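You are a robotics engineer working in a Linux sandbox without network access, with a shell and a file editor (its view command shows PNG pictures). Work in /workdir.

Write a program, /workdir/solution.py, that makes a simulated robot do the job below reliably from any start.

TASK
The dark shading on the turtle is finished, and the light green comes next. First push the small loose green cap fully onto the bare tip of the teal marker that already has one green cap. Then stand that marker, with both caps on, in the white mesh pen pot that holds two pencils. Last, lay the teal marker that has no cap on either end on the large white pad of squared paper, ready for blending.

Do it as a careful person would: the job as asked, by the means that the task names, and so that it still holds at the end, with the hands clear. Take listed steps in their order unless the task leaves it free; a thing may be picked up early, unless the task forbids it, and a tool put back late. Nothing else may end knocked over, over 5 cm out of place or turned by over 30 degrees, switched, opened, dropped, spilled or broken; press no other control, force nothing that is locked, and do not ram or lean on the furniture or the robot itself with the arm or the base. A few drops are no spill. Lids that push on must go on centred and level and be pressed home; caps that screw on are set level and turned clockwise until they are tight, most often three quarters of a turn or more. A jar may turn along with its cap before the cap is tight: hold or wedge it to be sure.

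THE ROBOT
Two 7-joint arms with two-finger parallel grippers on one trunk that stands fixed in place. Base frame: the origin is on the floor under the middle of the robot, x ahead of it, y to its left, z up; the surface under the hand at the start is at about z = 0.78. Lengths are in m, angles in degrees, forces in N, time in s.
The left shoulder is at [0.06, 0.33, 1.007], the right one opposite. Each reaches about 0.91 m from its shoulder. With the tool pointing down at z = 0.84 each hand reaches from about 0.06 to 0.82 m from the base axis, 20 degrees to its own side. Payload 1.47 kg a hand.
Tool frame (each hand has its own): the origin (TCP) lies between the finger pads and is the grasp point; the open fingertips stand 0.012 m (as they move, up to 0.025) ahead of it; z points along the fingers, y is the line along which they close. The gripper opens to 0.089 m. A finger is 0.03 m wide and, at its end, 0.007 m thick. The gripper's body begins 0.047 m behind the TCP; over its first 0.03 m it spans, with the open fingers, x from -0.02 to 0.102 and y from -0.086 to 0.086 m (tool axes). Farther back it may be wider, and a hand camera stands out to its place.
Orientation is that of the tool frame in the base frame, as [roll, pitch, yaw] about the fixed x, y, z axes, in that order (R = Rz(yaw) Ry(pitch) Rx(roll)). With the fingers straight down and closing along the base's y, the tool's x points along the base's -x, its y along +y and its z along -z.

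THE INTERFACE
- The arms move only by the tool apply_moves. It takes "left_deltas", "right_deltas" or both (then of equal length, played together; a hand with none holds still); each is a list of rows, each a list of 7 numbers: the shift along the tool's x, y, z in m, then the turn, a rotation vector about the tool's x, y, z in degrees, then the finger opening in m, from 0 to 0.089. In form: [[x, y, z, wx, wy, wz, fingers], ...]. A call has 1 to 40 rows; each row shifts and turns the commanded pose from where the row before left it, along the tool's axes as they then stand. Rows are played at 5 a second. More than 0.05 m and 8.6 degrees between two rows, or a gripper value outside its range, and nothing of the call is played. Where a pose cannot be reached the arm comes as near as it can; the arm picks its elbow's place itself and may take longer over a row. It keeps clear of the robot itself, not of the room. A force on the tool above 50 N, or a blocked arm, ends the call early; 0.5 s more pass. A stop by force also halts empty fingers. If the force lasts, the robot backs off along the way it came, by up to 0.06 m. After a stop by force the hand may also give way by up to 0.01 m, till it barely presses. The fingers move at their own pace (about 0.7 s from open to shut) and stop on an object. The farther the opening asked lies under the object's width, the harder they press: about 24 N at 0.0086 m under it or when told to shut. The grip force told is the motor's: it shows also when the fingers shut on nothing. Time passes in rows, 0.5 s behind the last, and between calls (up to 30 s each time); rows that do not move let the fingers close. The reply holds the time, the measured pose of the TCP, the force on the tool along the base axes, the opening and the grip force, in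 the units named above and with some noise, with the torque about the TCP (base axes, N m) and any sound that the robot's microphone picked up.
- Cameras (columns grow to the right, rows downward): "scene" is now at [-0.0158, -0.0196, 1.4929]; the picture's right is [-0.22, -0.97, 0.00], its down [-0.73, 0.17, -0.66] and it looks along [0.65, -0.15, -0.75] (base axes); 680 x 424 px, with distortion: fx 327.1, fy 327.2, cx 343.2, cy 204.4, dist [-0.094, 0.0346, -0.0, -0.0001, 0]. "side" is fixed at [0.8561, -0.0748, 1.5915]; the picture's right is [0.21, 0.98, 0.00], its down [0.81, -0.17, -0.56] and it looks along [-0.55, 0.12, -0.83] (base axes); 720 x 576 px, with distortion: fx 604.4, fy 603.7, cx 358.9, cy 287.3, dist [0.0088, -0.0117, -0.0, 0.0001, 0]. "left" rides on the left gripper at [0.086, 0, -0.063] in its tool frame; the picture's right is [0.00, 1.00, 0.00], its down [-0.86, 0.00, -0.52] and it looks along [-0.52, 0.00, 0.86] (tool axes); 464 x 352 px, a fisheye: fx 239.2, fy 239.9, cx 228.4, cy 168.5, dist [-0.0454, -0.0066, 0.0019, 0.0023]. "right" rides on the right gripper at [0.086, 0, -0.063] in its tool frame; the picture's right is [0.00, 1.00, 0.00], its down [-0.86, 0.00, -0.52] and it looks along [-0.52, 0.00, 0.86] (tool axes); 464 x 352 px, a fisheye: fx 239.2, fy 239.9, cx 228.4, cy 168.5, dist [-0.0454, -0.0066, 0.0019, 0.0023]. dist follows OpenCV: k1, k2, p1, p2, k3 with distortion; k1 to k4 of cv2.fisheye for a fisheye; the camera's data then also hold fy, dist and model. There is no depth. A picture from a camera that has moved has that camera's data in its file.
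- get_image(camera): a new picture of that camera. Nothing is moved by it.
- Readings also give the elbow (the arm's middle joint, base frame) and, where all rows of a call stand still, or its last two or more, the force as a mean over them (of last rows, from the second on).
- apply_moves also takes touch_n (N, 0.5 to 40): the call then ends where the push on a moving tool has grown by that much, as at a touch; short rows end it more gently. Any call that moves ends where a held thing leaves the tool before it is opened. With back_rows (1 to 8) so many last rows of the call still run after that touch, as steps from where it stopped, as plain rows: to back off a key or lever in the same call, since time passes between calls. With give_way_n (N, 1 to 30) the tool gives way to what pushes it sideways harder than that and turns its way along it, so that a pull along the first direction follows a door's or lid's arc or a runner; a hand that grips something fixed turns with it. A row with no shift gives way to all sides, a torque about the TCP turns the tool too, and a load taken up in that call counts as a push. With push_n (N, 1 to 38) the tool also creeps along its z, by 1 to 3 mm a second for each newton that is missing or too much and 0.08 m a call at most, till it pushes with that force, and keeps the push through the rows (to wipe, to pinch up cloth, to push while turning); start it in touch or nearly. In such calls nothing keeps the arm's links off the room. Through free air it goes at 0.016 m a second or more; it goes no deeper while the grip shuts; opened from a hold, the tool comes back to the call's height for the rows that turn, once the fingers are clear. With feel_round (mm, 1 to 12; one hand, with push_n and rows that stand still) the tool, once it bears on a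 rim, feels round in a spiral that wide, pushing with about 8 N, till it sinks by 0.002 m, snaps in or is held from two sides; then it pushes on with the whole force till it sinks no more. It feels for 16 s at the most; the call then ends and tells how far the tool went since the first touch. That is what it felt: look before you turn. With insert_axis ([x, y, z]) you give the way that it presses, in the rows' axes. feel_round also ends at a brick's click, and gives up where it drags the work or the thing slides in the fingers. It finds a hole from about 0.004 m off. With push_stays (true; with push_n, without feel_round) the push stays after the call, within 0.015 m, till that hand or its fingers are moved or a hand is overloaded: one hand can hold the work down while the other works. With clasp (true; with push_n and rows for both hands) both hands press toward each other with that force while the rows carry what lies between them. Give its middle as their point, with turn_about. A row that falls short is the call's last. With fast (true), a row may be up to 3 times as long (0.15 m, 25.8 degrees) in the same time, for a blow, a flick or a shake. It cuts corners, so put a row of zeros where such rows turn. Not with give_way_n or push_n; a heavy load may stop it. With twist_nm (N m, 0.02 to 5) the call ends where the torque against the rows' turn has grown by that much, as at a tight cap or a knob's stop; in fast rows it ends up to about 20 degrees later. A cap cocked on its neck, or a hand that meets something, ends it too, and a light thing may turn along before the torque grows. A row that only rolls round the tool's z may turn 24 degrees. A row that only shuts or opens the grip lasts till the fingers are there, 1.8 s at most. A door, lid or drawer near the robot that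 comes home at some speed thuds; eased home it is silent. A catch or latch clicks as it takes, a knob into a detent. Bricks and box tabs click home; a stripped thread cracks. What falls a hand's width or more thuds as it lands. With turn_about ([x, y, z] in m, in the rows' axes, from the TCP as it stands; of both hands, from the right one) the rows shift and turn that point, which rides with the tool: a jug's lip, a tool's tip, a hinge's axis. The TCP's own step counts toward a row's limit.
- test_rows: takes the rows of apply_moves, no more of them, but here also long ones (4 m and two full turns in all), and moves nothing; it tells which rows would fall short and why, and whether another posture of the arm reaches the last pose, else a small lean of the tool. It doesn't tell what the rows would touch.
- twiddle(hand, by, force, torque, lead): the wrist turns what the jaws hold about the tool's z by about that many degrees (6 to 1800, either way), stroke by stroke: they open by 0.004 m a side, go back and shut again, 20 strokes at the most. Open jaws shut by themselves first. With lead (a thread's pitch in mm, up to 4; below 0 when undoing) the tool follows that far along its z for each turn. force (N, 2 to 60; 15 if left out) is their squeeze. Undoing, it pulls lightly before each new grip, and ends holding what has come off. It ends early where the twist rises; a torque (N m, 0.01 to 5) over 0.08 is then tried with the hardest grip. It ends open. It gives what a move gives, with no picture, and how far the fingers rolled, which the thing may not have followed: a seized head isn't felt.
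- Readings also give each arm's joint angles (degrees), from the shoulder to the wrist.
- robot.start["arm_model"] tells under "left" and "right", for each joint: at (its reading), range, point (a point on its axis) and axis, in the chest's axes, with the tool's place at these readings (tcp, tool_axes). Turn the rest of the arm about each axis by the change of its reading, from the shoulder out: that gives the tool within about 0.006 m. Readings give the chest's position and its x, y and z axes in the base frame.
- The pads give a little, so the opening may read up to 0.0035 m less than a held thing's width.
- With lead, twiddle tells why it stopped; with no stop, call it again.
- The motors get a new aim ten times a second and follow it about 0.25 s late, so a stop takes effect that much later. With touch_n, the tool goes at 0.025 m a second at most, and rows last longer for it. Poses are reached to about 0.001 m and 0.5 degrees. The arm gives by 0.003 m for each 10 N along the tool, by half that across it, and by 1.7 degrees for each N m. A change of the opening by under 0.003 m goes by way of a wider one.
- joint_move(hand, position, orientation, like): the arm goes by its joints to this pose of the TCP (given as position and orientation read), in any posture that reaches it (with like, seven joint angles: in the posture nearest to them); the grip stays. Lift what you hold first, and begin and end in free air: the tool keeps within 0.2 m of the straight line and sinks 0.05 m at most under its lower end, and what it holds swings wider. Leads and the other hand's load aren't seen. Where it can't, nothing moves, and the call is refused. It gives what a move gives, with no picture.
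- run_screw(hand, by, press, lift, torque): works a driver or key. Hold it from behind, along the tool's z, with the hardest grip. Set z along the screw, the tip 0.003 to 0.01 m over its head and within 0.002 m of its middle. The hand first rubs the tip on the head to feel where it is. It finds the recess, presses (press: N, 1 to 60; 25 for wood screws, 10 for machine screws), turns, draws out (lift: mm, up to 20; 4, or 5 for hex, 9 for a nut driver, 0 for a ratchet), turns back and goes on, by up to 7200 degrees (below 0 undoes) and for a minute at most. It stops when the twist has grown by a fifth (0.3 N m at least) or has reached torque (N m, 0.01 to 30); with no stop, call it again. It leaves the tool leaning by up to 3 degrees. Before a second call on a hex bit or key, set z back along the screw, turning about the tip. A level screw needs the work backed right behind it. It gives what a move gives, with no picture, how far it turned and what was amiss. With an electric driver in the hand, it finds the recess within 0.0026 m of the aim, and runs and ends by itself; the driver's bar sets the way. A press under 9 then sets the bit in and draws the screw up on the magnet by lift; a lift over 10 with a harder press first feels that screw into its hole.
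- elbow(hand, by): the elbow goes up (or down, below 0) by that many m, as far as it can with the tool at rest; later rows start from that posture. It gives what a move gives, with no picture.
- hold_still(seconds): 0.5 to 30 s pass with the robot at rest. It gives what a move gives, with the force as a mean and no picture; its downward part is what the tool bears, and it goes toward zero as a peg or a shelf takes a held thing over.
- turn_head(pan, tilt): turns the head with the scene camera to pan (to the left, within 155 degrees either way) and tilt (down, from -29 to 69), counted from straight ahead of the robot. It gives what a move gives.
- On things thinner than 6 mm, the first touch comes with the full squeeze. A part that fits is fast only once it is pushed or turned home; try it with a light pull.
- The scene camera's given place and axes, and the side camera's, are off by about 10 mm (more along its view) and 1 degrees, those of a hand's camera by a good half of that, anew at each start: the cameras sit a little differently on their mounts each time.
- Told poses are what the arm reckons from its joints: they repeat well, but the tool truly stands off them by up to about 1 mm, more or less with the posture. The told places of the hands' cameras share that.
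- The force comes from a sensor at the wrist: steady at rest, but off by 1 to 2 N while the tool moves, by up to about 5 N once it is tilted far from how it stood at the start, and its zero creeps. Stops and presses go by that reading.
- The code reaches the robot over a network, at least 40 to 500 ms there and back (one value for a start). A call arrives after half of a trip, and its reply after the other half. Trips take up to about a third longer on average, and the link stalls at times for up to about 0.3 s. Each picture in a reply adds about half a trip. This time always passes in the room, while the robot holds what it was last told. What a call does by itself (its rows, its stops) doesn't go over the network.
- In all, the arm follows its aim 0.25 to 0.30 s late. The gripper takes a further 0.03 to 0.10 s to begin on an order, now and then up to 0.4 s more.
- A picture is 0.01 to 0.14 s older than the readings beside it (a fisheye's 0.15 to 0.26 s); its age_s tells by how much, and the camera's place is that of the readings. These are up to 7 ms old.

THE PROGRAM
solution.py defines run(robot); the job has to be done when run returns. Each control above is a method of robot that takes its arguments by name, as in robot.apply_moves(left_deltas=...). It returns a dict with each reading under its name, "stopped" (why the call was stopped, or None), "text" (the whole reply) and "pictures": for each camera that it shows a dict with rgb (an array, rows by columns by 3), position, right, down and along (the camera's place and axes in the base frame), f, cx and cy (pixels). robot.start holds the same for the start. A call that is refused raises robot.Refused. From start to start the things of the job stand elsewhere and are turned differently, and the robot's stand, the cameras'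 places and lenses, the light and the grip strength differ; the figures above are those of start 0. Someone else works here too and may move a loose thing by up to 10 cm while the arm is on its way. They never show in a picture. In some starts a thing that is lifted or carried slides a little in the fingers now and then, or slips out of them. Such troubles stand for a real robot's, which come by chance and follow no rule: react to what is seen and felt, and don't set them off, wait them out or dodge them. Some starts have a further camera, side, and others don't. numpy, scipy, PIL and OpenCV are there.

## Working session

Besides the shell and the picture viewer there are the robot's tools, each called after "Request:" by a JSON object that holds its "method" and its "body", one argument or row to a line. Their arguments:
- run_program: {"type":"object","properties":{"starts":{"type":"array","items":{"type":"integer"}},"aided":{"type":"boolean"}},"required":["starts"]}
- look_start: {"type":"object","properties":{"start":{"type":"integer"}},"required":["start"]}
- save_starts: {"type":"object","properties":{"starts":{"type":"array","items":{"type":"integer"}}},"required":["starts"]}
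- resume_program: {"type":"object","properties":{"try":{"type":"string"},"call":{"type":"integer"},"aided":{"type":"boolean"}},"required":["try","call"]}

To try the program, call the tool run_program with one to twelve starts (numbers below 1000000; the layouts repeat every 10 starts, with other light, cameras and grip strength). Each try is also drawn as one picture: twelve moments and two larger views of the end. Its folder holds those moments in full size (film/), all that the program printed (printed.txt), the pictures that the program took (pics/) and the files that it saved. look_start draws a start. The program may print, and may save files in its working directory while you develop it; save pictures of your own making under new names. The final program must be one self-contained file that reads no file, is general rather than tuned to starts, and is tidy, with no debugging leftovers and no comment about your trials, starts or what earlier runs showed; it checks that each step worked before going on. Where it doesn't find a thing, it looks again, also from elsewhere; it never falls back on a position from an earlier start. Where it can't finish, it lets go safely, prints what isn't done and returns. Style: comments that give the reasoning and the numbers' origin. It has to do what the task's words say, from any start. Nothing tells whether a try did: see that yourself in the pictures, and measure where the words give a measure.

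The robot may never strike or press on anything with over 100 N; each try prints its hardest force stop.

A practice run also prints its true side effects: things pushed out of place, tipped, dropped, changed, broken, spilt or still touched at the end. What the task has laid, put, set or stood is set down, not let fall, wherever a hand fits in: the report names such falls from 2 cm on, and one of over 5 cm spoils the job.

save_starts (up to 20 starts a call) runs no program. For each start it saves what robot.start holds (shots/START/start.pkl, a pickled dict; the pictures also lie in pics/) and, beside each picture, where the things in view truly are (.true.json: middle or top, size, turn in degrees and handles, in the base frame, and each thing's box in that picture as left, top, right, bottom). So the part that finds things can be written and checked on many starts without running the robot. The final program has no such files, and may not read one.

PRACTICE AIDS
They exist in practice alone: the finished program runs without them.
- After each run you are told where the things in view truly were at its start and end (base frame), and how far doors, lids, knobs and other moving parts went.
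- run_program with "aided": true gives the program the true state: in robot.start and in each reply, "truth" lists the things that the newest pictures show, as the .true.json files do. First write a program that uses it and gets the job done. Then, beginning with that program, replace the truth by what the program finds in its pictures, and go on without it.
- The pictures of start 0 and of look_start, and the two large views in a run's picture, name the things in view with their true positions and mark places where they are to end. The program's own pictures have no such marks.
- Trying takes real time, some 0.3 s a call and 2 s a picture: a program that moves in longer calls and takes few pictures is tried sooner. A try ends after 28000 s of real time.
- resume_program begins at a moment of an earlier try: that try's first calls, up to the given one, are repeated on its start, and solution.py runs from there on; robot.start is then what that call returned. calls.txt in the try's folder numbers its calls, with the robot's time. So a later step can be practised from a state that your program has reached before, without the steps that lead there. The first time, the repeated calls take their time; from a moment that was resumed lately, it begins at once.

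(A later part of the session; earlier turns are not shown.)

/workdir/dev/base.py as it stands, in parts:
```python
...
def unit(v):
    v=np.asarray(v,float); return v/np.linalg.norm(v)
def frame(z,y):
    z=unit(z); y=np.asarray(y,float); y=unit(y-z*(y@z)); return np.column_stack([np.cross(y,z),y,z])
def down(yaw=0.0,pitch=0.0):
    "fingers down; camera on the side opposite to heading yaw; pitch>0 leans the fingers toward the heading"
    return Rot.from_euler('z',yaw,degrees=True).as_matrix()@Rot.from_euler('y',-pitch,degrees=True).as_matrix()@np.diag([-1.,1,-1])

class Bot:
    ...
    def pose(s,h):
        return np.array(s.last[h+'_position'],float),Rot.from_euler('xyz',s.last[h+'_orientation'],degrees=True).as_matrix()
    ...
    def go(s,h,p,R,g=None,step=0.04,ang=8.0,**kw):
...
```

```bash
cd /workdir; cat runs/005_start0/printed.txt
```

```text
0.02 R [  0.5  -0.4 -20.3] L [-0.8 20.8 48.8] FR [ 0.  -0.6 -0.6] FL [ 0.4 -0.5  0.1] None [] []
0 R [ 0.5 -0.7 -0.2] L [-0.8 20.8 48.8] FR [ 0.3 -1.1 -0.4] FL [ 0.2 -0.4  0.2] None [] []
-0.01 R [ 0.3 -0.1  9.7] L [-0.8 20.8 48.8] FR [ 0.1 -1.1 -0.4] FL [ 0.2 -0.2 -0.2] None [] []
-0.014 R [ 0.6 -0.1 13.3] L [-0.8 20.8 48.8] FR [-0.1 -0.9 -0.1] FL [-0.3 -0.4 -0.3] None [] []
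{'dark green marker': array([ 0. ,  0. , 59.4]), 'dark green brush tip cap': array([ 1. , -0.7, -4.9]), 'dark green fine tip cap': array([  1. ,   0.7, 136.5])}
-0.015 R [ 0.6  0.  14.5] L [-0.8 20.8 48.8] FR [ 0.1 -0.5 -0.1] FL [ 0.2 -0.2 -0.2] None [] []
-0.016 R [ 0.3 -0.1 16.1] L [-0.8 20.8 48.8] FR [ 0.3 -0.8 -0.4] FL [ 0.2 -0.4 -0.2] None [] []
-0.017 R [ 0.3 -0.2 16.2] L [-0.8 20.8 48.8] FR [ 0.1 -0.5 -0.5] FL [ 0.2 -0.4 -0.2] None [] []
-0.018000000000000002 R [ 0.1 -0.2 17.6] L [-0.8 20.8 48.8] FR [ 0.4 -0.9 -0.5] FL [ 0.2 -0.4  0.2] None [] []
-0.019 R [-0.4 -0.1 18.8] L [-0.8 20.8 48.8] FR [ 0.5 -1.  -0.4] FL [ 0.3 -0.2  0.2] None [] []
-0.02 R [ 0.8 -1.1 19.8] L [-0.4 20.6 48.9] FR [-0.5 -0.8 -0.4] FL [ 1.  -0.4  0. ] None [] []
-0.021 R [ 0.3 -0.  20.2] L [-0.6 20.7 49.1] FR [-0.4 -1.1 -1.5] FL [ 0.5 -0.2  1.2] None [] []
-0.022 R [ 0.1 -0.4 21.7] L [-0.6 20.7 48.9] FR [-0.3 -0.4 -0.6] FL [ 0.3 -0.5  0.1] None [] []
-0.023 R [-0.3 -0.2 23.2] L [-0.7 20.7 48.9] FR [ 0.5 -0.8 -0.4] FL [ 0.2 -0.4  0. ] None [] []
-0.024 R [-0.3 -0.2 23.2] L [-0.6 20.6 48.9] FR [ 0.6 -0.7 -0.8] FL [ 0.1 -0.4  0.2] None [] []
-0.025 R [ 0.4  0.1 24.7] L [-0.4 20.6 48.9] FR [-0.2 -0.8 -0.6] FL [ 1.2 -0.4 -0.1] None [] []
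-0.026000000000000002 R [ 0.2 -0.1 26. ] L [-0.6 20.7 48.9] FR [-0.5 -0.8 -0.3] FL [ 0.5 -0.5 -0.1] None [] []
-0.027 R [ 0.2 -0.1 26. ] L [-0.6 20.6 48.9] FR [-0.1 -0.9 -0.4] FL [ 0.4 -0.4 -0.1] None [] []
-0.028 R [-0.1 -0.2 27.3] L [-0.6 20.6 48.9] FR [-0.2 -0.8 -0.5] FL [ 0.  -0.7  0. ] None [] []
-0.029 R [ 0.3 -0.3 29. ] L [-0.5 20.7 48.9] FR [-0.7 -0.8 -0.4] FL [ 0.7 -0.3 -0. ] None [] []
-0.03 R [ 0.3 -0.3 29. ] L [-0.5 20.7 49. ] FR [-0.5 -0.6 -0.5] FL [ 0.9 -0.5 -0.1] None [] []
-0.031 R [-0.1 -0.4 30.2] L [-0.6 20.7 49. ] FR [ 0.  -0.8 -0.8] FL [ 0.6 -0.2  0.4] None [] []
-0.032 R [ 0.3 -0.4 30.9] L [-0.2 20.8 49.4] FR [-0.6 -0.8 -3. ] FL [ 1.5 -0.1  2.5] None [] []
-0.033 R [ 0.1 -0.1 31.6] L [-0.5 21.  49.7] FR [-0.1 -0.8 -4. ] FL [1.1 0.1 3.3] None [] []
-0.034 R [ 0.1 -0.4 32. ] L [-0.5 20.9 50.4] FR [-0.6 -1.1 -5.4] FL [ 1.1 -0.4  4.6] None [] []
-0.035 R [-0.2 -0.2 32.9] L [-0.7 21.1 51.3] FR [-0.1 -0.9 -6.6] FL [0.6 0.1 5.9] None [] []
-0.036000000000000004 R [-0.6  0.  33.4] L [-1.  21.2 51.8] FR [ 0.2 -1.3 -7.6] FL [0.2 0.1 6.5] None [] []
-0.037 R [-1.3 -0.2 34.1] L [-1.2 21.  52.3] FR [ 0.8 -0.8 -8.7] FL [-0.1 -0.5  8. ] None [] []
-0.038 R [-1.3 -0.4 34.6] L [-1.1 20.9 52.6] FR [ 0.5 -0.6 -9.5] FL [ 0.3 -0.6  8.8] None [] []
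-0.039 R [-1.1  0.  35.5] L [-1.3 21.3 52.8] FR [  0.6  -1.3 -10.3] FL [-0.2  0.3  9.5] None [('heard', 'snap')] ['heard: snap']
{'dark green marker': array([ 0. ,  0.7, 64.3]), 'dark green brush tip cap': array([-1., -0., 17.]), 'dark green fine tip cap': array([  0. ,   2.1, 140.7])}
pull 1 R [-0.8 -0.3 34.9] L [-0.9 21.1 52.2] FR [ 0.7 -1.1 -8.3] []
pull 2 R [-0.7  0.  34.1] L [-0.7 21.3 51.4] FR [-0.2 -1.5 -7. ] []
pull 3 R [-0.8  0.  33.5] L [-0.8 21.3 51. ] FR [ 0.  -1.3 -6.3] []
pull 4 R [-0.7 -0.1 33.4] L [-0.8 21.3 50.7] FR [ 0.1 -1.4 -5.7] []
pull 5 R [-0.2 -0.4 32.7] L [-0.6 20.9 50.2] FR [-0.7 -0.8 -4.5] []
pull 6 R [ 0.2 -0.1 31.9] L [-0.3 20.7 49.3] FR [-0.7 -1.3 -3.3] []
pull 7 R [-0.1 -0.1 31.6] L [-0.5 20.7 49. ] FR [-0.6 -1.2 -1.1] []
pull 8 R [ 0.  -0.6 31.1] L [-0.3 20.7 48.4] FR [-1.  -0.8  1.3] []
pull 9 R [ 0.1 -0.6 30.5] L [-0.2 20.6 47.9] FR [-1.  -0.9  2.8] []
pull 10 R [ 0.2 -0.5 30.3] L [-0.1 20.6 47.7] FR [-1.2 -1.   3.1] []
pull 11 R [ 0.5 -0.6 29.7] L [ 0.1 20.7 47.2] FR [-1.7 -1.1  4.5] []
pull 12 R [ 0.9 -0.8 28.8] L [ 0.5 20.2 46.4] FR [-2.4 -0.4  5.9] []
pull 13 R [ 0.6 -0.6 28.7] L [ 0.3 20.4 46.3] FR [-2.  -0.2  6. ] []
pull 14 R [ 0.  -0.1 24.9] L [-0.5 20.9 49.1] FR [ 0.3 -1.1 -0.2] ['heard: pop']
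pull 15 R [ 0.2  0.3 23.6] L [-0.4 20.8 49.1] FR [-0.2 -1.1 -0.7] []
```

```bash
cd /workdir; cat > dev/e4.py <<'EOF'
def run(robot):
    b=Bot(robot); b.grip={'left':0.0,'right':0.0}
    M=np.array([0.45,0.05,0.95]); a=unit([0,-1,1])
    RR=frame(-a,[0,1,1]); 
    b.cmd['right']=(M+a*0.08,RR)
    def step(p,R,**kw):
        rows=b.rows('right',p,R,step=0.003)+[[0]*7]*2
        r=b.last=robot.apply_moves(right_deltas=rows,**kw); b.cmd['right']=(p,R)
        return r
    for dx,dy,tx,ty in [(2,0,0,0),(0,2,0,0),(-3,0,0,0),(0,-3,0,0),(0,0,0,5),(0,0,5,0),(4,0,0,0),(0,4.5,0,0)]:
        R=RR@Rot.from_rotvec(np.radians([tx,ty,0])).as_matrix()
        P=lambda d: M+RR@np.array([dx*1e-3,dy*1e-3,d])-R[:,2]*0.04
        step(P(-0.01),R)
        print('---',dx,dy,tx,ty)
        for d in (0.004,0.01,0.016,0.02,0.024,0.028,0.032,0.036,0.04,0.043):
            r=step(P(d),R); p,_=b.pose('right')
            F=RR.T@r['right_ft_force']
            print(d,np.round(RR.T@(p-P(d))*1e3,1),np.round(F,1),r.get('heard',''))
            if abs(F[2])>14 or r.get('heard'): break
        q=robot.get_image(camera='left')
        print({t['name'][11:16]:(np.round(RR.T@(np.array(t['centre'])-M)*1e3,1),t['tilt'],t['yaw']) for t in q['truth'] if 'dark' in t['name']})
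        r=step(P(-0.01),R);print(r.get('heard'))
EOF
cat dev/base.py dev/e4.py > solution.py
```

```text
(no output)
```

Request:
{"method": "resume_program", "body": {
  "try": "003_start0",
  "call": 34,
  "aided": true
}}

```text
start 0: the program ran to its end; ended at 203 s after 87 calls; force stops 0; side effects: marker dark is still touched; marker dark/cap is still touched; picture: runs/006_start0/film.png
truly, at the start (base frame, m): dark green marker middle [0.622, 0.178, 0.786], turned -126.0 degrees; pen pot top [0.315, -0.197, 0.784], turned -129.0 degrees; light green marker middle [0.36, 0.115, 0.786], turned 0.0 degrees; grid paper pad middle [0.543, -0.082, 0.782], turned 90.0 degrees; pencil middle [0.308, -0.213, 0.857], turned -129.0 degrees; pencil middle [0.3, -0.207, 0.857], turned -129.0 degrees; pen pot middle [0.315, -0.197, 0.829], turned -129.0 degrees; dark green fine tip cap middle [0.559, 0.222, 0.787], turned 54.0 degrees; dark green brush tip cap middle [0.42, -0.08, 0.797], turned -90.0 degrees; white card panel middle [0.548, -0.295, 0.78], its own corners [[0.48, -0.25, 0.78], [0.483, -0.345, 0.78], [0.616, -0.34, 0.78], [0.613, -0.245, 0.78]], 100% lying open; turtle card strip middle [0.549, -0.115, 0.784], its own corners [[0.638, -0.178, 0.784], [0.512, -0.012, 0.784], [0.459, -0.051, 0.784], [0.585, -0.218, 0.784]], 100% lying open; thanks stamp middle [0.645, 0.335, 0.789], turned -82.0 degrees; green card strip middle [0.54, -0.41, 0.78], its own corners [[0.488, -0.375, 0.78], [0.483, -0.435, 0.78], [0.592, -0.445, 0.78], [0.597, -0.385, 0.78]], 100% lying open; stamp scrubber middle [0.525, 0.44, 0.786], turned -88.0 degrees; flower stamp middle [0.65, 0.425, 0.789], turned -100.0 degrees; turtle stamp middle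 [0.744, 0.071, 0.789], turned -40.0 degrees
truly, at the end (base frame, m): dark green marker middle [0.449, 0.092, 0.907], turned -180.0 degrees; pen pot top [0.315, -0.197, 0.784], turned -129.0 degrees; light green marker middle [0.36, 0.115, 0.786], turned 0.0 degrees; grid paper pad middle [0.543, -0.082, 0.782], turned 90.0 degrees; dark green brush tip cap middle [0.448, 0.036, 0.969], turned -90.0 degrees; dark green fine tip cap middle [0.449, 0.147, 0.853], turned 0.0 degrees; turtle card strip middle [0.549, -0.115, 0.784], its own corners [[0.638, -0.178, 0.784], [0.512, -0.012, 0.784], [0.459, -0.051, 0.784], [0.585, -0.218, 0.784]], 100% lying open; pencil middle [0.3, -0.207, 0.857], turned -129.0 degrees; pencil middle [0.308, -0.213, 0.857], turned -129.0 degrees; pen pot middle [0.315, -0.197, 0.829], turned -129.0 degrees; turtle stamp middle [0.744, 0.071, 0.789], turned -40.0 degrees; thanks stamp middle [0.645, 0.335, 0.789], turned -82.0 degrees; stamp scrubber middle [0.525, 0.44, 0.786], turned -88.0 degrees; white card panel middle [0.548, -0.295, 0.78], its own corners [[0.48, -0.25, 0.78], [0.483, -0.345, 0.78], [0.616, -0.34, 0.78], [0.613, -0.245, 0.78]], 100% lying open; black ink pad lid middle [0.765, 0.305, 0.794], turned -86.0 degrees; black ink pad middle [0.765, 0.305, 0.787], turned -86.0 degrees
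truly, parts that move: turtle stamp case lid turns from 0 (shut) to 178 (open) degrees: -0 at the start, -0 to -0 on the way, -0 at the end
y([-3. ,  0.7,  9.2]), 45, -90.0), 'fine ': (array([  0. ,   2.1, 143.5]), 134, 1.0)}
None
--- 0 -3 0 0
0.004 [ 0.9 -0.3  0.9] [ 0.1 -0.6 -0.4] 
0.01 [ 0.3 -0.8  0.9] [ 0.2 -1.1 -0.6] 
0.016 [0.7 0.1 0.9] [ 0.4  0.2 -0.6] 
0.02 [0.3 0.  0.1] [ 0.1  1.3 -1.5] 
0.024 [-0.7  0.  -1.7] [ 0.7  1.4 -6.5] 
0.028 [-1.7  0.5 -3.5] [  1.4   0.8 -10.3] 
0.032 [-0.1  0.6 -0.8] [ 0.6  1.8 -4.2] 
0.036 [-0.6  0.8 -2.4] [ 1.   1.3 -7.7] 
0.04 [-1.2  1.4 -3.7] [  2.2   2.2 -12. ] snap
{'marke': (array([ 0. , -0.7, 64.3]), 46, -179.0), 'brush': (array([-1. , -1.4, 18.4]), 46, -90.0), 'fine ': (array([  0. ,   0. , 141.4]), 134, 1.0)}
pop
--- 0 0 0 5
0.004 [ 0.9 -0.2  1.3] [ 0.3 -0.6 -0.4] 
0.01 [0.6 0.1 1.5] [ 0.6 -1.1 -0.3] 
0.016 [ 0.5 -0.3  1.1] [ 0.1 -1.1 -0.2] 
0.02 [0.5 0.1 1.8] [-0.1 -0.5 -0.6] 
0.024 [ 1.  -0.4  1.9] [-1.  -0.6 -0.3] 
0.028 [ 0.6 -0.5  1.2] [ 0.4 -0.8 -0.3] 
0.032 [-0.1  0.1  0.4] [ 0.6 -1.8 -4.2] 
0.036 [-0.6  0.1 -1.2] [ 1.  -1.3 -8.1] 
0.04 [-1.5  0.  -2.6] [  1.7  -1.8 -11. ] snap
{'marke': (array([-1. ,  0.7, 65.8]), 46, -179.0), 'brush': (array([-3. ,  0.7, 19.1]), 45, -90.0), 'fine ': (array([  0. ,   1.4, 142.8]), 134, 1.0)}
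pop
--- 0 0 5 0
0.004 [ 1.  -0.5  2.3] [ 0.2 -0.7 -0.4] 
0.01 [ 1.4 -0.5  2.1] [ 0.  -0.9 -0.6] 
0.016 [ 0.9 -0.2  2.4] [-0.1 -0.8 -0.6] 
0.02 [ 1.2 -0.   1.8] [-0.5 -1.  -0.6] 
0.024 [ 1.  -0.4  2.5] [-1.1 -1.1 -0.7] 
0.028 [ 0.6 -0.4  2.2] [-1.7 -2.3 -1.7] 
0.032 [ 0.1 -0.4  0.6] [-0.6 -1.7 -5.4] 
0.036 [-0.7 -0.  -0.7] [ 0.2 -2.1 -8.6] 
0.04 [-1.4  0.2 -2.3] [  0.5  -2.4 -12.4] 
0.043 [-1.9  0.5 -3.5] [  1.3  -2.8 -16. ] 
{'marke': (array([-1. ,  1.4, 67.9]), 46, -179.0), 'brush': (array([-2. ,  1.4, 21.2]), 40, -90.0), 'fine ': (array([  0. ,   2.8, 144.2]), 134, 1.0)}
None
--- 4 0 0 0
0.004 [ 0.8 -1.   2.6] [-0.7 -0.6 -0.7] 
0.01 [ 0.9 -0.8  2.9] [-1.5 -0.8 -2. ] 
0.016 [-0.1 -0.6  0.3] [-0.4 -0.8 -8.4] 
0.02 [-0.8 -0.4 -1.5] [ -0.2  -1.1 -12.1] 
0.024 [-1.4 -0.1 -2.9] [  0.5  -1.6 -16.4] 
{'marke': (array([ 0. ,  0. , 67.9]), 46, -179.0), 'brush': (array([ 3. , -0. ,  2.8]), 45, -90.0), 'fine ': (array([  1. ,   2.1, 145. ]), 134, 1.0)}
None
--- 0 4.5 0 0
0.004 [ 1.3 -0.8  3.2] [ 0.4 -1.1 -0.4] 
0.01 [ 1.4 -0.8  2.9] [ 0.1 -1.6 -2.2] 
0.016 [-0.4 -0.5  0.7] [ 1.1 -1.6 -8.4] 
0.02 [-1.2 -0.5 -1.4] [  1.8  -2.1 -12.2] 
0.024 [-2.1 -0.5 -3. ] [  2.2  -2.3 -16.3] 
{'marke': (array([-1. ,  0. , 67.9]), 46, -179.0), 'brush': (array([-2. ,  4.2,  2.8]), 45, -90.0), 'fine ': (array([  1. ,   2.1, 145. ]), 134, 1.0)}
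None
```

```bash
cd /workdir; cat runs/006_start0/printed.txt
```

```text
--- 2 0 0 0
0.004 [ 0.8 -0.6 -0.3] [ 0.3 -0.9 -0.5] 
0.01 [ 0.4 -0.1 -0.7] [ 0.1 -0.6 -0.2] 
0.016 [ 0.1 -0.3 -2.4] [ 0.5 -0.6 -4.1] 
0.02 [ 0.1 -0.4 -0.8] [-2.  -0.6 -0.6] 
0.024 [-0.8 -0.4 -2. ] [-1.9 -0.9 -4.2] 
0.028 [-0.3 -0.2 -1.2] [-2.5 -1.  -0.3] 
0.032 [-0.5 -0.4 -1.3] [-2.7 -0.8 -1.3] 
0.036 [-1.5  0.  -2.9] [-1.5 -1.1 -6. ] 
0.04 [-2.3 -0.4 -4. ] [-1.3 -1.  -8.8] snap
{'marke': (array([ 0. ,  0.7, 64.3]), 46, -180.0), 'brush': (array([ 0. , -0.7, 17.7]), 45, -90.0), 'fine ': (array([  1. ,   1.4, 141.4]), 134, 0.0)}
pop
--- 0 2 0 0
0.004 [ 0.7 -0.1  0.1] [ 0.  -0.6 -0.4] 
0.01 [ 0.2 -0.4  0.2] [ 0.1 -0.7 -0.3] 
0.016 [ 0.2 -0.2 -0.1] [ 0.  -1.8 -0.6] 
0.02 [ 0.1 -0.2 -0. ] [-0.3 -2.7 -1. ] 
0.024 [-0.5 -0.7 -1.9] [ 0.5 -2.5 -4.6] 
0.028 [-1.  -0.3 -3.6] [ 0.4 -3.5 -8.7] 
0.032 [-0.1 -0.7 -0.8] [-0.2 -4.1 -2.3] 
0.036 [-0.6 -1.1 -2.4] [ 0.4 -3.3 -7.3] 
0.04 [-1.3 -1.1 -3.6] [  0.9  -4.5 -10.2] snap
{'marke': (array([ 0. ,  1.4, 65.1]), 46, -179.0), 'brush': (array([-1. ,  0.7, 17.7]), 45, -90.0), 'fine ': (array([  0. ,   2.1, 140.7]), 134, 1.0)}
pop
--- -3 0 0 0
0.004 [ 0.4 -0.4  0.7] [ 0.3 -0.7 -0.3] 
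0.01 [ 0.9 -0.3  0.4] [ 0.1 -0.8 -0.6] 
0.016 [ 0.9 -0.1  0.7] [ 0.8 -0.9 -0.5] 
0.02 [ 1.  -0.1  0.5] [ 2.2 -1.2 -2.3] 
0.024 [ 0.5  0.1 -1. ] [ 3.  -1.1 -6.4] 
0.028 [-0.4  0.  -2.8] [  3.9  -0.7 -10. ] 
0.032 [-0.8  0.4 -4.4] [  4.   -1.2 -14.9] 
{'marke': (array([-1. ,  0.7, 67.2]), 46, -179.0), 'brush': (array([-3. ,  0.7,  9.2]), 45, -90.0), 'fine ': (array([  0. ,   2.1, 143.5]), 134, 1.0)}
None
--- 0 -3 0 0
0.004 [ 0.9 -0.3  0.9] [ 0.1 -0.6 -0.4] 
0.01 [ 0.3 -0.8  0.9] [ 0.2 -1.1 -0.6] 
0.016 [0.7 0.1 0.9] [ 0.4  0.2 -0.6] 
0.02 [0.3 0.  0.1] [ 0.1  1.3 -1.5] 
0.024 [-0.7  0.  -1.7] [ 0.7  1.4 -6.5] 
0.028 [-1.7  0.5 -3.5] [  1.4   0.8 -10.3] 
0.032 [-0.1  0.6 -0.8] [ 0.6  1.8 -4.2] 
0.036 [-0.6  0.8 -2.4] [ 1.   1.3 -7.7] 
0.04 [-1.2  1.4 -3.7] [  2.2   2.2 -12. ] snap
{'marke': (array([ 0. , -0.7, 64.3]), 46, -179.0), 'brush': (array([-1. , -1.4, 18.4]), 46, -90.0), 'fine ': (array([  0. ,   0. , 141.4]), 134, 1.0)}
pop
--- 0 0 0 5
0.004 [ 0.9 -0.2  1.3] [ 0.3 -0.6 -0.4] 
0.01 [0.6 0.1 1.5] [ 0.6 -1.1 -0.3] 
0.016 [ 0.5 -0.3  1.1] [ 0.1 -1.1 -0.2] 
0.02 [0.5 0.1 1.8] [-0.1 -0.5 -0.6] 
0.024 [ 1.  -0.4  1.9] [-1.  -0.6 -0.3] 
0.028 [ 0.6 -0.5  1.2] [ 0.4 -0.8 -0.3] 
0.032 [-0.1  0.1  0.4] [ 0.6 -1.8 -4.2] 
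0.036 [-0.6  0.1 -1.2] [ 1.  -1.3 -8.1] 
0.04 [-1.5  0.  -2.6] [  1.7  -1.8 -11. ] snap
{'marke': (array([-1. ,  0.7, 65.8]), 46, -179.0), 'brush': (array([-3. ,  0.7, 19.1]), 45, -90.0), 'fine ': (array([  0. ,   1.4, 142.8]), 134, 1.0)}
pop
--- 0 0 5 0
0.004 [ 1.  -0.5  2.3] [ 0.2 -0.7 -0.4] 
0.01 [ 1.4 -0.5  2.1] [ 0.  -0.9 -0.6] 
0.016 [ 0.9 -0.2  2.4] [-0.1 -0.8 -0.6] 
0.02 [ 1.2 -0.   1.8] [-0.5 -1.  -0.6] 
0.024 [ 1.  -0.4  2.5] [-1.1 -1.1 -0.7] 
0.028 [ 0.6 -0.4  2.2] [-1.7 -2.3 -1.7] 
0.032 [ 0.1 -0.4  0.6] [-0.6 -1.7 -5.4] 
0.036 [-0.7 -0.  -0.7] [ 0.2 -2.1 -8.6] 
0.04 [-1.4  0.2 -2.3] [  0.5  -2.4 -12.4] 
0.043 [-1.9  0.5 -3.5] [  1.3  -2.8 -16. ] 
{'marke': (array([-1. ,  1.4, 67.9]), 46, -179.0), 'brush': (array([-2. ,  1.4, 21.2]), 40, -90.0), 'fine ': (array([  0. ,   2.8, 144.2]), 134, 1.0)}
None
--- 4 0 0 0
0.004 [ 0.8 -1.   2.6] [-0.7 -0.6 -0.7] 
0.01 [ 0.9 -0.8  2.9] [-1.5 -0.8 -2. ] 
0.016 [-0.1 -0.6  0.3] [-0.4 -0.8 -8.4] 
0.02 [-0.8 -0.4 -1.5] [ -0.2  -1.1 -12.1] 
0.024 [-1.4 -0.1 -2.9] [  0.5  -1.6 -16.4] 
{'marke': (array([ 0. ,  0. , 67.9]), 46, -179.0), 'brush': (array([ 3. , -0. ,  2.8]), 45, -90.0), 'fine ': (array([  1. ,   2.1, 145. ]), 134, 1.0)}
None
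--- 0 4.5 0 0
0.004 [ 1.3 -0.8  3.2] [ 0.4 -1.1 -0.4] 
0.01 [ 1.4 -0.8  2.9] [ 0.1 -1.6 -2.2] 
0.016 [-0.4 -0.5  0.7] [ 1.1 -1.6 -8.4] 
0.02 [-1.2 -0.5 -1.4] [  1.8  -2.1 -12.2] 
0.024 [-2.1 -0.5 -3. ] [  2.2  -2.3 -16.3] 
{'marke': (array([-1. ,  0. , 67.9]), 46, -179.0), 'brush': (array([-2. ,  4.2,  2.8]), 45, -90.0), 'fine ': (array([  1. ,   2.1, 145. ]), 134, 1.0)}
None
```

```bash
cd /workdir; cat > dev/log.py <<'EOF'

import pickle as _pk
class _Log:
    "development only: keeps every reply for offline work"
    def __init__(s,r):
        s._r=r; s.start=r.start; s.Refused=r.Refused; s.items=[('start',{},r.start)]
    def __getattr__(s,n):
        f=getattr(s._r,n)
        def g(**kw):
            rep=f(**kw); s.items.append((n,kw,rep)); return rep
        return g
    def save(s): _pk.dump(s.items,open('log.pkl','wb'))
_run=run
def run(robot):
    L=_Log(robot)
    try: _run(L)
    finally: L.save()
EOF
cat > dev/e5.py <<'EOF'
def tilted(yaw,tx,ty):
    "fingers lean toward (tx,ty) degrees"
    return Rot.from_rotvec(np.radians([ty,-tx,0])).as_matrix()@down(yaw)
def run(robot):
    b=Bot(robot)
    def both(L,R):
        n=max(len(b.rows('left',*L)),len(b.rows('right',*R)))
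        rl=b.rows('left',*L,n=n); rr=b.rows('right',*R,n=n)
        z=[[0,0,0,0,0,0,0.089]]*2
        b.last=robot.apply_moves(left_deltas=rl+z,right_deltas=rr+z); b.cmd={'left':(np.array(L[0]),L[1]),'right':(np.array(R[0]),R[1])}
        print(b.last['stopped'],[(np.round((b.pose(h)[0]-b.cmd[h][0])*1e3,1),b.last[h+'_joint angles']) for h in ('left','right')])
    def sym(p,yaw,tx,ty):
        both((np.array(p),tilted(yaw,tx,ty)),(np.array(p)*[1,-1,1],tilted(-yaw,tx,-ty)))
    sym([0.30,0.58,1.05],50,0,0)
    robot.turn_head(pan=0,tilt=50)
    robot.get_image(camera='scene'); 
    if 'side' in robot.start['pictures']: robot.get_image(camera='side')
    for a in [([0.46,0.30,1.0],20,-25,0),([0.44,0.28,1.0],40,5,-20),([0.42,0.36,1.0],100,0,25),([0.38,0.30,1.0],150,25,0)]:
        sym(*a); robot.get_image(camera='left'); robot.get_image(camera='right')
    sym([0.35,0.5,1.05],50,0,0)
    T={t['name']:np.array(t['centre']) for t in robot.start['truth'] if 'centre' in t}
    pad=T['grid paper pad']; pot=T['pen pot']
    b.go('right',[pad[0]+0.02,pad[1],1.0],down(-10,-15)); robot.hold_still(seconds=0.5); robot.get_image(camera='right')
    b.go('right',[pad[0]+0.02,pad[1],0.9] if pad[0]-pot[0]>0.21 else [pad[0]+0.02,pad[1],0.98],down(-10,-15)); robot.hold_still(seconds=0.5); robot.get_image(camera='right')
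    b.go('right',[pad[0]+0.02,pad[1],1.0],down(-10,-15))
    b.go('right',[pot[0]+0.05,pot[1],1.0],down(-10,-15)); robot.hold_still(seconds=0.5); robot.get_image(camera='right')
    b.go('right',[pot[0],pot[1]+0.03,1.0],down(-90,10)); robot.hold_still(seconds=0.5); robot.get_image(camera='right')
    for rows in ([[0,0,0.02,0,0,0,0.089]],[[0,0.6,0,0,0,0,0.089]],[[0,0,0,0,0,-170,0.089]],[[-0.7,0,0,0,0,0,0.089]]):
        r=robot.test_rows(right_deltas=rows); print({k:v for k,v in r.items() if k not in('truth',)})
EOF
cat dev/base.py dev/e5.py dev/log.py > solution.py
```

```text
(no output)
```

Request:
{"method": "run_program", "body": {
  "starts": [0,8,2],
  "aided": true
}}

```text
start 0: the program ran to its end; ended at 41 s after 34 calls; force stops 0; side effects: none; picture: runs/007_start0/film.png
truly, at the start (base frame, m): dark green marker middle [0.622, 0.178, 0.786], turned -126.0 degrees; pen pot top [0.315, -0.197, 0.784], turned -129.0 degrees; light green marker middle [0.36, 0.115, 0.786], turned 0.0 degrees; grid paper pad middle [0.543, -0.082, 0.782], turned 90.0 degrees; pencil middle [0.308, -0.213, 0.857], turned -129.0 degrees; pencil middle [0.3, -0.207, 0.857], turned -129.0 degrees; pen pot middle [0.315, -0.197, 0.829], turned -129.0 degrees; dark green fine tip cap middle [0.559, 0.222, 0.787], turned 54.0 degrees; dark green brush tip cap middle [0.42, -0.08, 0.797], turned -90.0 degrees; white card panel middle [0.548, -0.295, 0.78], its own corners [[0.48, -0.25, 0.78], [0.483, -0.345, 0.78], [0.616, -0.34, 0.78], [0.613, -0.245, 0.78]], 100% lying open; turtle card strip middle [0.549, -0.115, 0.784], its own corners [[0.638, -0.178, 0.784], [0.512, -0.012, 0.784], [0.459, -0.051, 0.784], [0.585, -0.218, 0.784]],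 100% lying open; thanks stamp middle [0.645, 0.335, 0.789], turned -82.0 degrees; green card strip middle [0.54, -0.41, 0.78], its own corners [[0.488, -0.375, 0.78], [0.483, -0.435, 0.78], [0.592, -0.445, 0.78], [0.597, -0.385, 0.78]], 100% lying open; stamp scrubber middle [0.525, 0.44, 0.786], turned -88.0 degrees; flower stamp middle [0.65, 0.425, 0.789], turned -100.0 degrees; turtle stamp middle [0.744, 0.071, 0.789], turned -40.0 degrees
truly, at the end (base frame, m): dark green marker middle [0.622, 0.178, 0.786], turned -126.0 degrees; pen pot top [0.315, -0.197, 0.784], turned -129.0 degrees; light green marker middle [0.36, 0.115, 0.786], turned 0.0 degrees; grid paper pad middle [0.543, -0.082, 0.782], turned 90.0 degrees; pencil middle [0.3, -0.207, 0.857], turned -129.0 degrees; pencil middle [0.308, -0.213, 0.857], turned -129.0 degrees; pen pot middle [0.315, -0.197, 0.829], turned -129.0 degrees; dark green brush tip cap middle [0.42, -0.08, 0.797], turned -90.0 degrees; spray button middle [0.53, 0.575, 0.892], slid to -0.0 (shut 0.0, open 0.006); stamp cleaner spray middle [0.53, 0.575, 0.83], turned -90.0 degrees; stamp scrubber middle [0.525, 0.44, 0.786], turned -88.0 degrees; turtle card strip middle [0.549, -0.115, 0.784], its own corners [[0.638, -0.178, 0.784], [0.512, -0.012, 0.784], [0.459, -0.051, 0.784], [0.585, -0.218, 0.784]], 100% lying open; white card panel middle [0.548, -0.295, 0.78], its own corners [[0.48, -0.25, 0.78], [0.483, -0.345, 0.78], [0.616, -0.34, 0.78], [0.613, -0.245, 0.78]], 100% lying open; gift box lid middle [0.525, 0.74, 0.816], turned -84.0 degrees; gift box middle [0.525, 0.74, 0.8], turned -84.0 degrees; star stamp middle [0.645, 0.505, 0.789], turned -70.0 degrees
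truly, parts that move: spray button slides from 0 (shut) to 6 (open) mm: -0 at the start, -0 to -0 on the way, -0 at the end; turtle stamp case lid turns from 0 (shut) to 178 (open) degrees: -0 at the start, -0 to -0 on the way, -0 at the end; square punch lever turns from 0 (shut) to 20 (open) degrees: -0 at the start, -0 to -0 on the way, -0 at the end
None [(array([ 0.3,  0.7, -0.7]), [31.7, -53.7, -50.3, 125.0, -38.6, 94.6, -137.8]), (array([-0.6, -0.6, -0.4]), [29.4, -51.7, -49.8, 125.2, -37.0, 93.2, -139.3])]
None [(array([0.2, 0.1, 0.1]), [67.8, 18.9, -73.7, 101.4, 14.4, 98.4, -170.0]), (array([-0.4,  0.3,  0.3]), [65.8, 16.5, -70.3, 101.6, 12.6, 97.9, -168.1])]
None [(array([-0.1,  0.1, -0.4]), [56.8, -37.5, -50.8, 136.4, -10.9, 60.6, -125.2]), (array([-0.7, -0.3,  0.5]), [56.7, -37.7, -50.8, 136.4, -10.8, 60.7, -125.2])]
None [(array([ 0.4, -0.2, -0.2]), [30.6, -21.2, -17.8, 133.2, -31.5, 76.0, -55.5]), (array([-0.5,  0.1,  0.2]), [30.5, -21.7, -17.6, 133.6, -31.8, 75.9, -55.4])]
None [(array([-0.6, -0.1, -0.7]), [21.4, -53.7, -12.9, 160.4, -19.9, 49.3, -8.9]), (array([-0.5,  0.1, -0.2]), [21.5, -53.7, -12.8, 160.3, -20.2, 49.5, -8.7])]
None [(array([0.5, 0.1, 0. ]), [46.9, -55.8, -48.8, 126.4, -38.6, 95.7, -120.7]), (array([ 0.4, -0.1,  0.5]), [47.1, -55.6, -48.8, 126.2, -38.7, 96.0, -120.8])]
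right goal [ 0.563 -0.082  1.   ] err mm [-0.5  0.3  0. ] deg 0.22 stop None F [-0.3, 0.0, -0.3] w 0.0888 q [164.2, -45.7, -113.1, 69.3, -29.0, 98.1, -125.7] t 25.8 []
right goal [ 0.563 -0.082  0.9  ] err mm [-1.4  0.3  0.5] deg 0.1 stop None F [-0.8, -0.3, -1.1] w 0.0888 q [160.7, -48.9, -116.4, 82.8, -31.6, 84.0, -125.0] t 28.8 []
right goal [ 0.563 -0.082  1.   ] err mm [-1.3  0.7 -0.4] deg 0.14 stop None F [0.2, -0.3, -1.2] w 0.0888 q [164.2, -44.6, -114.3, 70.1, -27.9, 97.3, -126.3] t 31.7 []
right goal [ 0.365 -0.197  1.   ] err mm [-0.8  0.2  0.2] deg 0.2 stop None F [-0.2, 0.5, -0.8] w 0.0888 q [90.6, -38.1, -57.5, 126.6, -19.7, 86.6, -124.8] t 33.8 []
right goal [ 0.315 -0.167  1.   ] err mm [-0.5  0.1 -0.1] deg 0.14 stop None F [-0.1, 0.3, 0.0] w 0.0888 q [65.7, -32.0, -22.1, 137.5, -18.5, 80.6, -38.2] t 38.2 []
{'stopped': None, 'text': 'every row is in reach', 'every row is in reach': '', 'pictures': {}}
{'stopped': None, 'text': 'right hand would fall short: row 1 (row 1: the arm is stretched; short by 0.207 m and 0.0 degrees; no clear posture reaches the last pose from here)', 'right hand would fall short': 'row 1 (row 1: the arm is stretched; short by 0.207 m and 0.0 degrees; no clear posture reaches the last pose from here)', 'pictures': {}}
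{'stopped': None, 'text': 'every row is in reach', 'every row is in reach': '', 'pictures': {}}
{'stopped': None, 'text': 'every row is in reach', 'every row is in reach': '', 'pictures': {}}

start 8: the program ran to its end; ended at 32 s after 34 calls; force stops 0; side effects: none; picture: runs/007_start8/film.png
truly, at the start (base frame, m): dark green marker middle [0.722, 0.178, 0.786], turned -126.0 degrees; pen pot top [0.497, -0.145, 0.784], turned 6.0 degrees; light green marker middle [0.46, 0.115, 0.786], turned 0.0 degrees; grid paper pad middle [0.696, -0.008, 0.782], turned -92.0 degrees; pencil middle [0.514, -0.149, 0.857], turned 6.0 degrees; pencil middle [0.513, -0.138, 0.857], turned 6.0 degrees; pen pot middle [0.497, -0.145, 0.829], turned 6.0 degrees; dark green brush tip cap middle [0.52, -0.08, 0.797], turned -90.0 degrees; white card panel middle [0.648, -0.295, 0.78], its own corners [[0.58, -0.25, 0.78], [0.583, -0.345, 0.78], [0.716, -0.34, 0.78], [0.713, -0.245, 0.78]], 100% lying open; spray button middle [0.63, 0.575, 0.892], slid to -0.0 (shut 0.0, open 0.006); green card strip middle [0.64, -0.41, 0.78], its own corners [[0.588, -0.375, 0.78], [0.583, -0.435, 0.78], [0.692, -0.445, 0.78], [0.697, -0.385, 0.78]], 100% lying open; stamp cleaner spray middle [0.63, 0.575, 0.83], turned -90.0 degrees; gift box lid middle [0.625, 0.74, 0.816], turned -84.0 degrees; turtle card strip middle [0.692, 0.025, 0.784], its own corners [[0.605, 0.092, 0.784], [0.724, -0.08, 0.784], [0.779, -0.042, 0.784], [0.66, 0.13, 0.784]], 100% lying open; gift box middle [0.625, 0.74, 0.8], turned -84.0 degrees; stamp scrubber middle [0.625, 0.44, 0.786], turned -88.0 degrees
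truly, at the end (base frame, m): dark green marker middle [0.722, 0.178, 0.786], turned -126.0 degrees; pen pot top [0.497, -0.145, 0.784], turned 6.0 degrees; light green marker middle [0.46, 0.115, 0.786], turned 0.0 degrees; grid paper pad middle [0.696, -0.008, 0.782], turned -92.0 degrees; pencil middle [0.514, -0.149, 0.857], turned 6.0 degrees; pencil middle [0.513, -0.138, 0.857], turned 6.0 degrees; dark green fine tip cap middle [0.659, 0.222, 0.787], turned 54.0 degrees; pen pot middle [0.497, -0.145, 0.829], turned 6.0 degrees; thanks stamp middle [0.745, 0.335, 0.789], turned -82.0 degrees; stamp scrubber middle [0.625, 0.44, 0.786], turned -88.0 degrees; spray button middle [0.63, 0.575, 0.892], slid to -0.0 (shut 0.0, open 0.006); flower stamp middle [0.75, 0.425, 0.789], turned -100.0 degrees; stamp cleaner spray middle [0.63, 0.575, 0.83], turned -90.0 degrees; star stamp middle [0.745, 0.505, 0.789], turned -70.0 degrees; black ink pad lid middle [0.865, 0.305, 0.794], turned -86.0 degrees; green card strip middle [0.64, -0.41, 0.78], its own corners [[0.588, -0.375, 0.78], [0.583, -0.435, 0.78], [0.692, -0.445, 0.78], [0.697, -0.385, 0.78]], 100% lying open
truly, parts that move: spray button slides from 0 (shut) to 6 (open) mm: -0 at the start, -0 to -0 on the way, -0 at the end; square punch lever turns from 0 (shut) to 20 (open) degrees: -0 at the start, -0 to -0 on the way, -0 at the end
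, 88.5, 154.7, 175.6]), (array([12.4, 48.4,  0.3]), [56.1, -39.8, -44.1, 138.0, -30.4, 66.1, -87.7])]
None [(array([53.9,  3.6,  0.4]), [-132.7, -113.9, 29.0, 129.6, 88.5, 154.7, 175.5]), (array([44.8, -9.8,  1.6]), [54.9, -41.7, -44.4, 138.7, -27.1, 66.0, -84.4])]
None [(array([ 273.7, -189.6,   37.9]), [-137.1, -93.4, 34.4, 81.4, 93.0, 125.8, 101.2]), (array([261.4, 144.7,  32.9]), [130.9, -53.6, -77.8, 79.9, -73.2, 114.4, -175.5])]
right goal [ 0.716 -0.008  1.   ] err mm [-346.7 -103.   -49.1] deg 65.66 stop None F [0.0, 0.5, 0.4] w 0.0888 q [148.3, -53.1, -77.7, 115.2, -52.9, 111.3, -146.0] t 19.2 []
right goal [ 0.716 -0.008  0.98 ] err mm [-346.2 -104.1  -30.7] deg 65.59 stop None F [-0.1, 0.8, 0.4] w 0.0888 q [148.0, -53.3, -77.7, 115.5, -53.1, 111.1, -146.0] t 21.3 []
right goal [ 0.716 -0.008  1.   ] err mm [-348.6  -99.   -32.2] deg 65.99 stop None F [0.4, 0.3, 0.2] w 0.0888 q [148.9, -51.8, -76.4, 113.2, -51.5, 112.8, -146.8] t 23.3 []
right goal [ 0.547 -0.145  1.   ] err mm [-135.4 -165.4   28.8] deg 65.91 stop None F [-0.1, 0.6, 0.3] w 0.0888 q [114.9, -63.7, -56.5, 120.8, -60.8, 126.6, -168.6] t 25.9 []
right goal [ 0.497 -0.115  1.   ] err mm [-135.1 -226.6   30.6] deg 65.76 stop None F [0.3, -0.1, 0.3] w 0.0888 q [85.5, -73.0, -36.9, 145.3, -61.2, 109.9, -96.5] t 30.3 []
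{'stopped': None, 'text': 'every row is in reach', 'every row is in reach': '', 'pictures': {}}
{'stopped': None, 'text': 'right hand would fall short: row 1 (row 1: the arm would meet the other arm; short by 0.233 m and 0.0 degrees; no clear posture reaches the last pose from here)', 'right hand would fall short': 'row 1 (row 1: the arm would meet the other arm; short by 0.233 m and 0.0 degrees; no clear posture reaches the last pose from here)', 'pictures': {}}
{'stopped': None, 'text': "right hand would fall short: row 1 (row 1: the arm would meet the robot's body; short by 0.0 m and 71.0 degrees; another posture of the arm reaches the last pose)", 'right hand would fall short': "row 1 (row 1: the arm would meet the robot's body; short by 0.0 m and 71.0 degrees; another posture of the arm reaches the last pose)", 'pictures': {}}
{'stopped': None, 'text': 'right hand would fall short: row 1 (row 1: the arm is stretched; short by 0.28 m and 0.0 degrees; no clear posture reaches the last pose from here)', 'right hand would fall short': 'row 1 (row 1: the arm is stretched; short by 0.28 m and 0.0 degrees; no clear posture reaches the last pose from here)', 'pictures': {}}

start 2: the program ran to its end; ended at 39 s after 34 calls; force stops 0; side effects: none; picture: runs/007_start2/film.png
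truly, at the start (base frame, m): dark green marker middle [0.722, 0.228, 0.786], turned -126.0 degrees; pen pot top [0.379, -0.388, 0.784], turned -137.0 degrees; light green marker middle [0.46, 0.165, 0.786], turned 0.0 degrees; grid paper pad middle [0.666, -0.161, 0.782], turned 108.0 degrees; spray button middle [0.63, 0.625, 0.892], slid to -0.0 (shut 0.0, open 0.006); stamp cleaner spray middle [0.63, 0.625, 0.83], turned -90.0 degrees; gift box lid middle [0.625, 0.79, 0.816], turned -84.0 degrees; dark green brush tip cap middle [0.52, -0.03, 0.797], turned -90.0 degrees; pencil middle [0.363, -0.396, 0.857], turned -136.0 degrees; pencil middle [0.37, -0.403, 0.857], turned -137.0 degrees; gift box middle [0.625, 0.79, 0.8], turned -84.0 degrees; pen pot middle [0.379, -0.388, 0.829], turned -137.0 degrees; stamp scrubber middle [0.625, 0.49, 0.786], turned -88.0 degrees; white card panel middle [0.648, -0.245, 0.78], its own corners [[0.58, -0.2, 0.78], [0.583, -0.295, 0.78], [0.716, -0.29, 0.78], [0.713, -0.195, 0.78]], 100% lying open; turtle card strip middle [0.682, -0.19, 0.784], its own corners [[0.787, -0.222, 0.784], [0.615, -0.104, 0.784], [0.577, -0.158, 0.784], [0.749, -0.277, 0.784]], 100% lying open; star stamp middle [0.745, 0.555, 0.789], turned -70.0 degrees
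truly, at the end (base frame, m): dark green marker middle [0.722, 0.228, 0.786], turned -126.0 degrees; pen pot top [0.379, -0.388, 0.784], turned -137.0 degrees; light green marker middle [0.46, 0.165, 0.786], turned 0.0 degrees; grid paper pad middle [0.666, -0.161, 0.782], turned 108.0 degrees; pencil middle [0.37, -0.403, 0.857], turned -137.0 degrees; pencil middle [0.363, -0.396, 0.857], turned -136.0 degrees; pen pot middle [0.379, -0.388, 0.829], turned -137.0 degrees; dark green fine tip cap middle [0.659, 0.272, 0.787], turned 54.0 degrees; green card strip middle [0.64, -0.36, 0.78], its own corners [[0.588, -0.325, 0.78], [0.583, -0.385, 0.78], [0.692, -0.395, 0.78], [0.697, -0.335, 0.78]], 100% lying open; white card panel middle [0.648, -0.245, 0.78], its own corners [[0.58, -0.2, 0.78], [0.583, -0.295, 0.78], [0.716, -0.29, 0.78], [0.713, -0.195, 0.78]], 100% lying open; thanks stamp middle [0.745, 0.385, 0.789], turned -82.0 degrees; dotted embossing plate middle [0.625, -0.525, 0.783], turned -88.0 degrees; stamp scrubber middle [0.625, 0.49, 0.786], turned -88.0 degrees; turtle card strip middle [0.682, -0.19, 0.784], its own corners [[0.787, -0.222, 0.784], [0.615, -0.104, 0.784], [0.577, -0.158, 0.784], [0.749, -0.277, 0.784]], 100% lying open; flower stamp middle [0.75, 0.475, 0.789], turned -100.0 degrees; spray button middle [0.63, 0.625, 0.892], slid to -0.0 (shut 0.0, open 0.006)
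truly, parts that move: spray button slides from 0 (shut) to 6 (open) mm: -0 at the start, -0 to -0 on the way, -0 at the end; square punch ram slides from 0 (shut) to 8 (open) mm: -0 at the start, -0 to -0 on the way, -0 at the end
51.2, 175.4]), (array([12.3, 47.6, -0.7]), [51.3, -37.3, -40.9, 138.5, -27.1, 64.2, -90.4])]
None [(array([53.6,  3.5, -1. ]), [-131.5, -113.3, 30.2, 129.7, 87.9, 153.7, 175.4]), (array([44.7, -9.2,  2.2]), [50.5, -39.1, -41.2, 139.0, -23.8, 64.6, -87.2])]
None [(array([ 273.2, -190.9,   35.7]), [-135.5, -92.5, 36.7, 81.9, 91.2, 124.2, 101.1]), (array([261.2, 144.1,  32.3]), [130.8, -53.8, -77.7, 80.1, -73.4, 114.5, -175.3])]
right goal [ 0.686 -0.161  1.   ] err mm [-267.6   67.7  -59.7] deg 71.09 stop None F [0.8, -1.2, 0.2] w 0.0887 q [158.2, -56.3, -85.6, 103.6, -58.6, 115.2, -155.8] t 22.8 []
right goal [ 0.686 -0.161  0.9  ] err mm [-256.6   39.2  -55.3] deg 71.01 stop None F [0.4, -0.7, -0.2] w 0.0887 q [155.4, -50.3, -100.4, 113.6, -59.0, 96.5, -158.6] t 26.1 []
right goal [ 0.686 -0.161  1.   ] err mm [-267.7   67.3  -59.8] deg 71.01 stop None F [0.8, -0.4, -0.3] w 0.0887 q [157.4, -44.4, -92.8, 105.1, -50.9, 105.9, -161.3] t 29.1 []
right goal [ 0.429 -0.388  1.   ] err mm [66.7 87.1 10.4] deg 70.87 stop None F [0.9, -1.0, -0.1] w 0.0887 q [141.2, -86.7, -54.0, 105.6, -89.2, 151.0, -175.4] t 31.5 []
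right goal [ 0.379 -0.358  1.   ] err mm [70.4 21.8 14.5] deg 70.86 stop None F [-0.1, -0.8, 0.5] w 0.0887 q [124.7, -98.1, -42.5, 132.8, -90.3, 144.0, -97.8] t 36.1 []
{'stopped': None, 'text': 'every row is in reach', 'every row is in reach': '', 'pictures': {}}
{'stopped': None, 'text': 'right hand would fall short: row 1 (row 1: the arm would meet the other arm; short by 0.218 m and 0.0 degrees; no clear posture reaches the last pose from here)', 'right hand would fall short': 'row 1 (row 1: the arm would meet the other arm; short by 0.218 m and 0.0 degrees; no clear posture reaches the last pose from here)', 'pictures': {}}
{'stopped': None, 'text': 'right hand would fall short: row 1 (row 1: joint 7 at its end (1 is at the shoulder); short by 0.0 m and 92.0 degrees; another posture of the arm reaches the last pose)', 'right hand would fall short': 'row 1 (row 1: joint 7 at its end (1 is at the shoulder); short by 0.0 m and 92.0 degrees; another posture of the arm reaches the last pose)', 'pictures': {}}
{'stopped': None, 'text': 'right hand would fall short: row 1 (row 1: the arm is stretched; short by 0.358 m and 0.0 degrees; no clear posture reaches the last pose from here)', 'right hand would fall short': 'row 1 (row 1: the arm is stretched; short by 0.358 m and 0.0 degrees; no clear posture reaches the last pose from here)', 'pictures': {}}
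```

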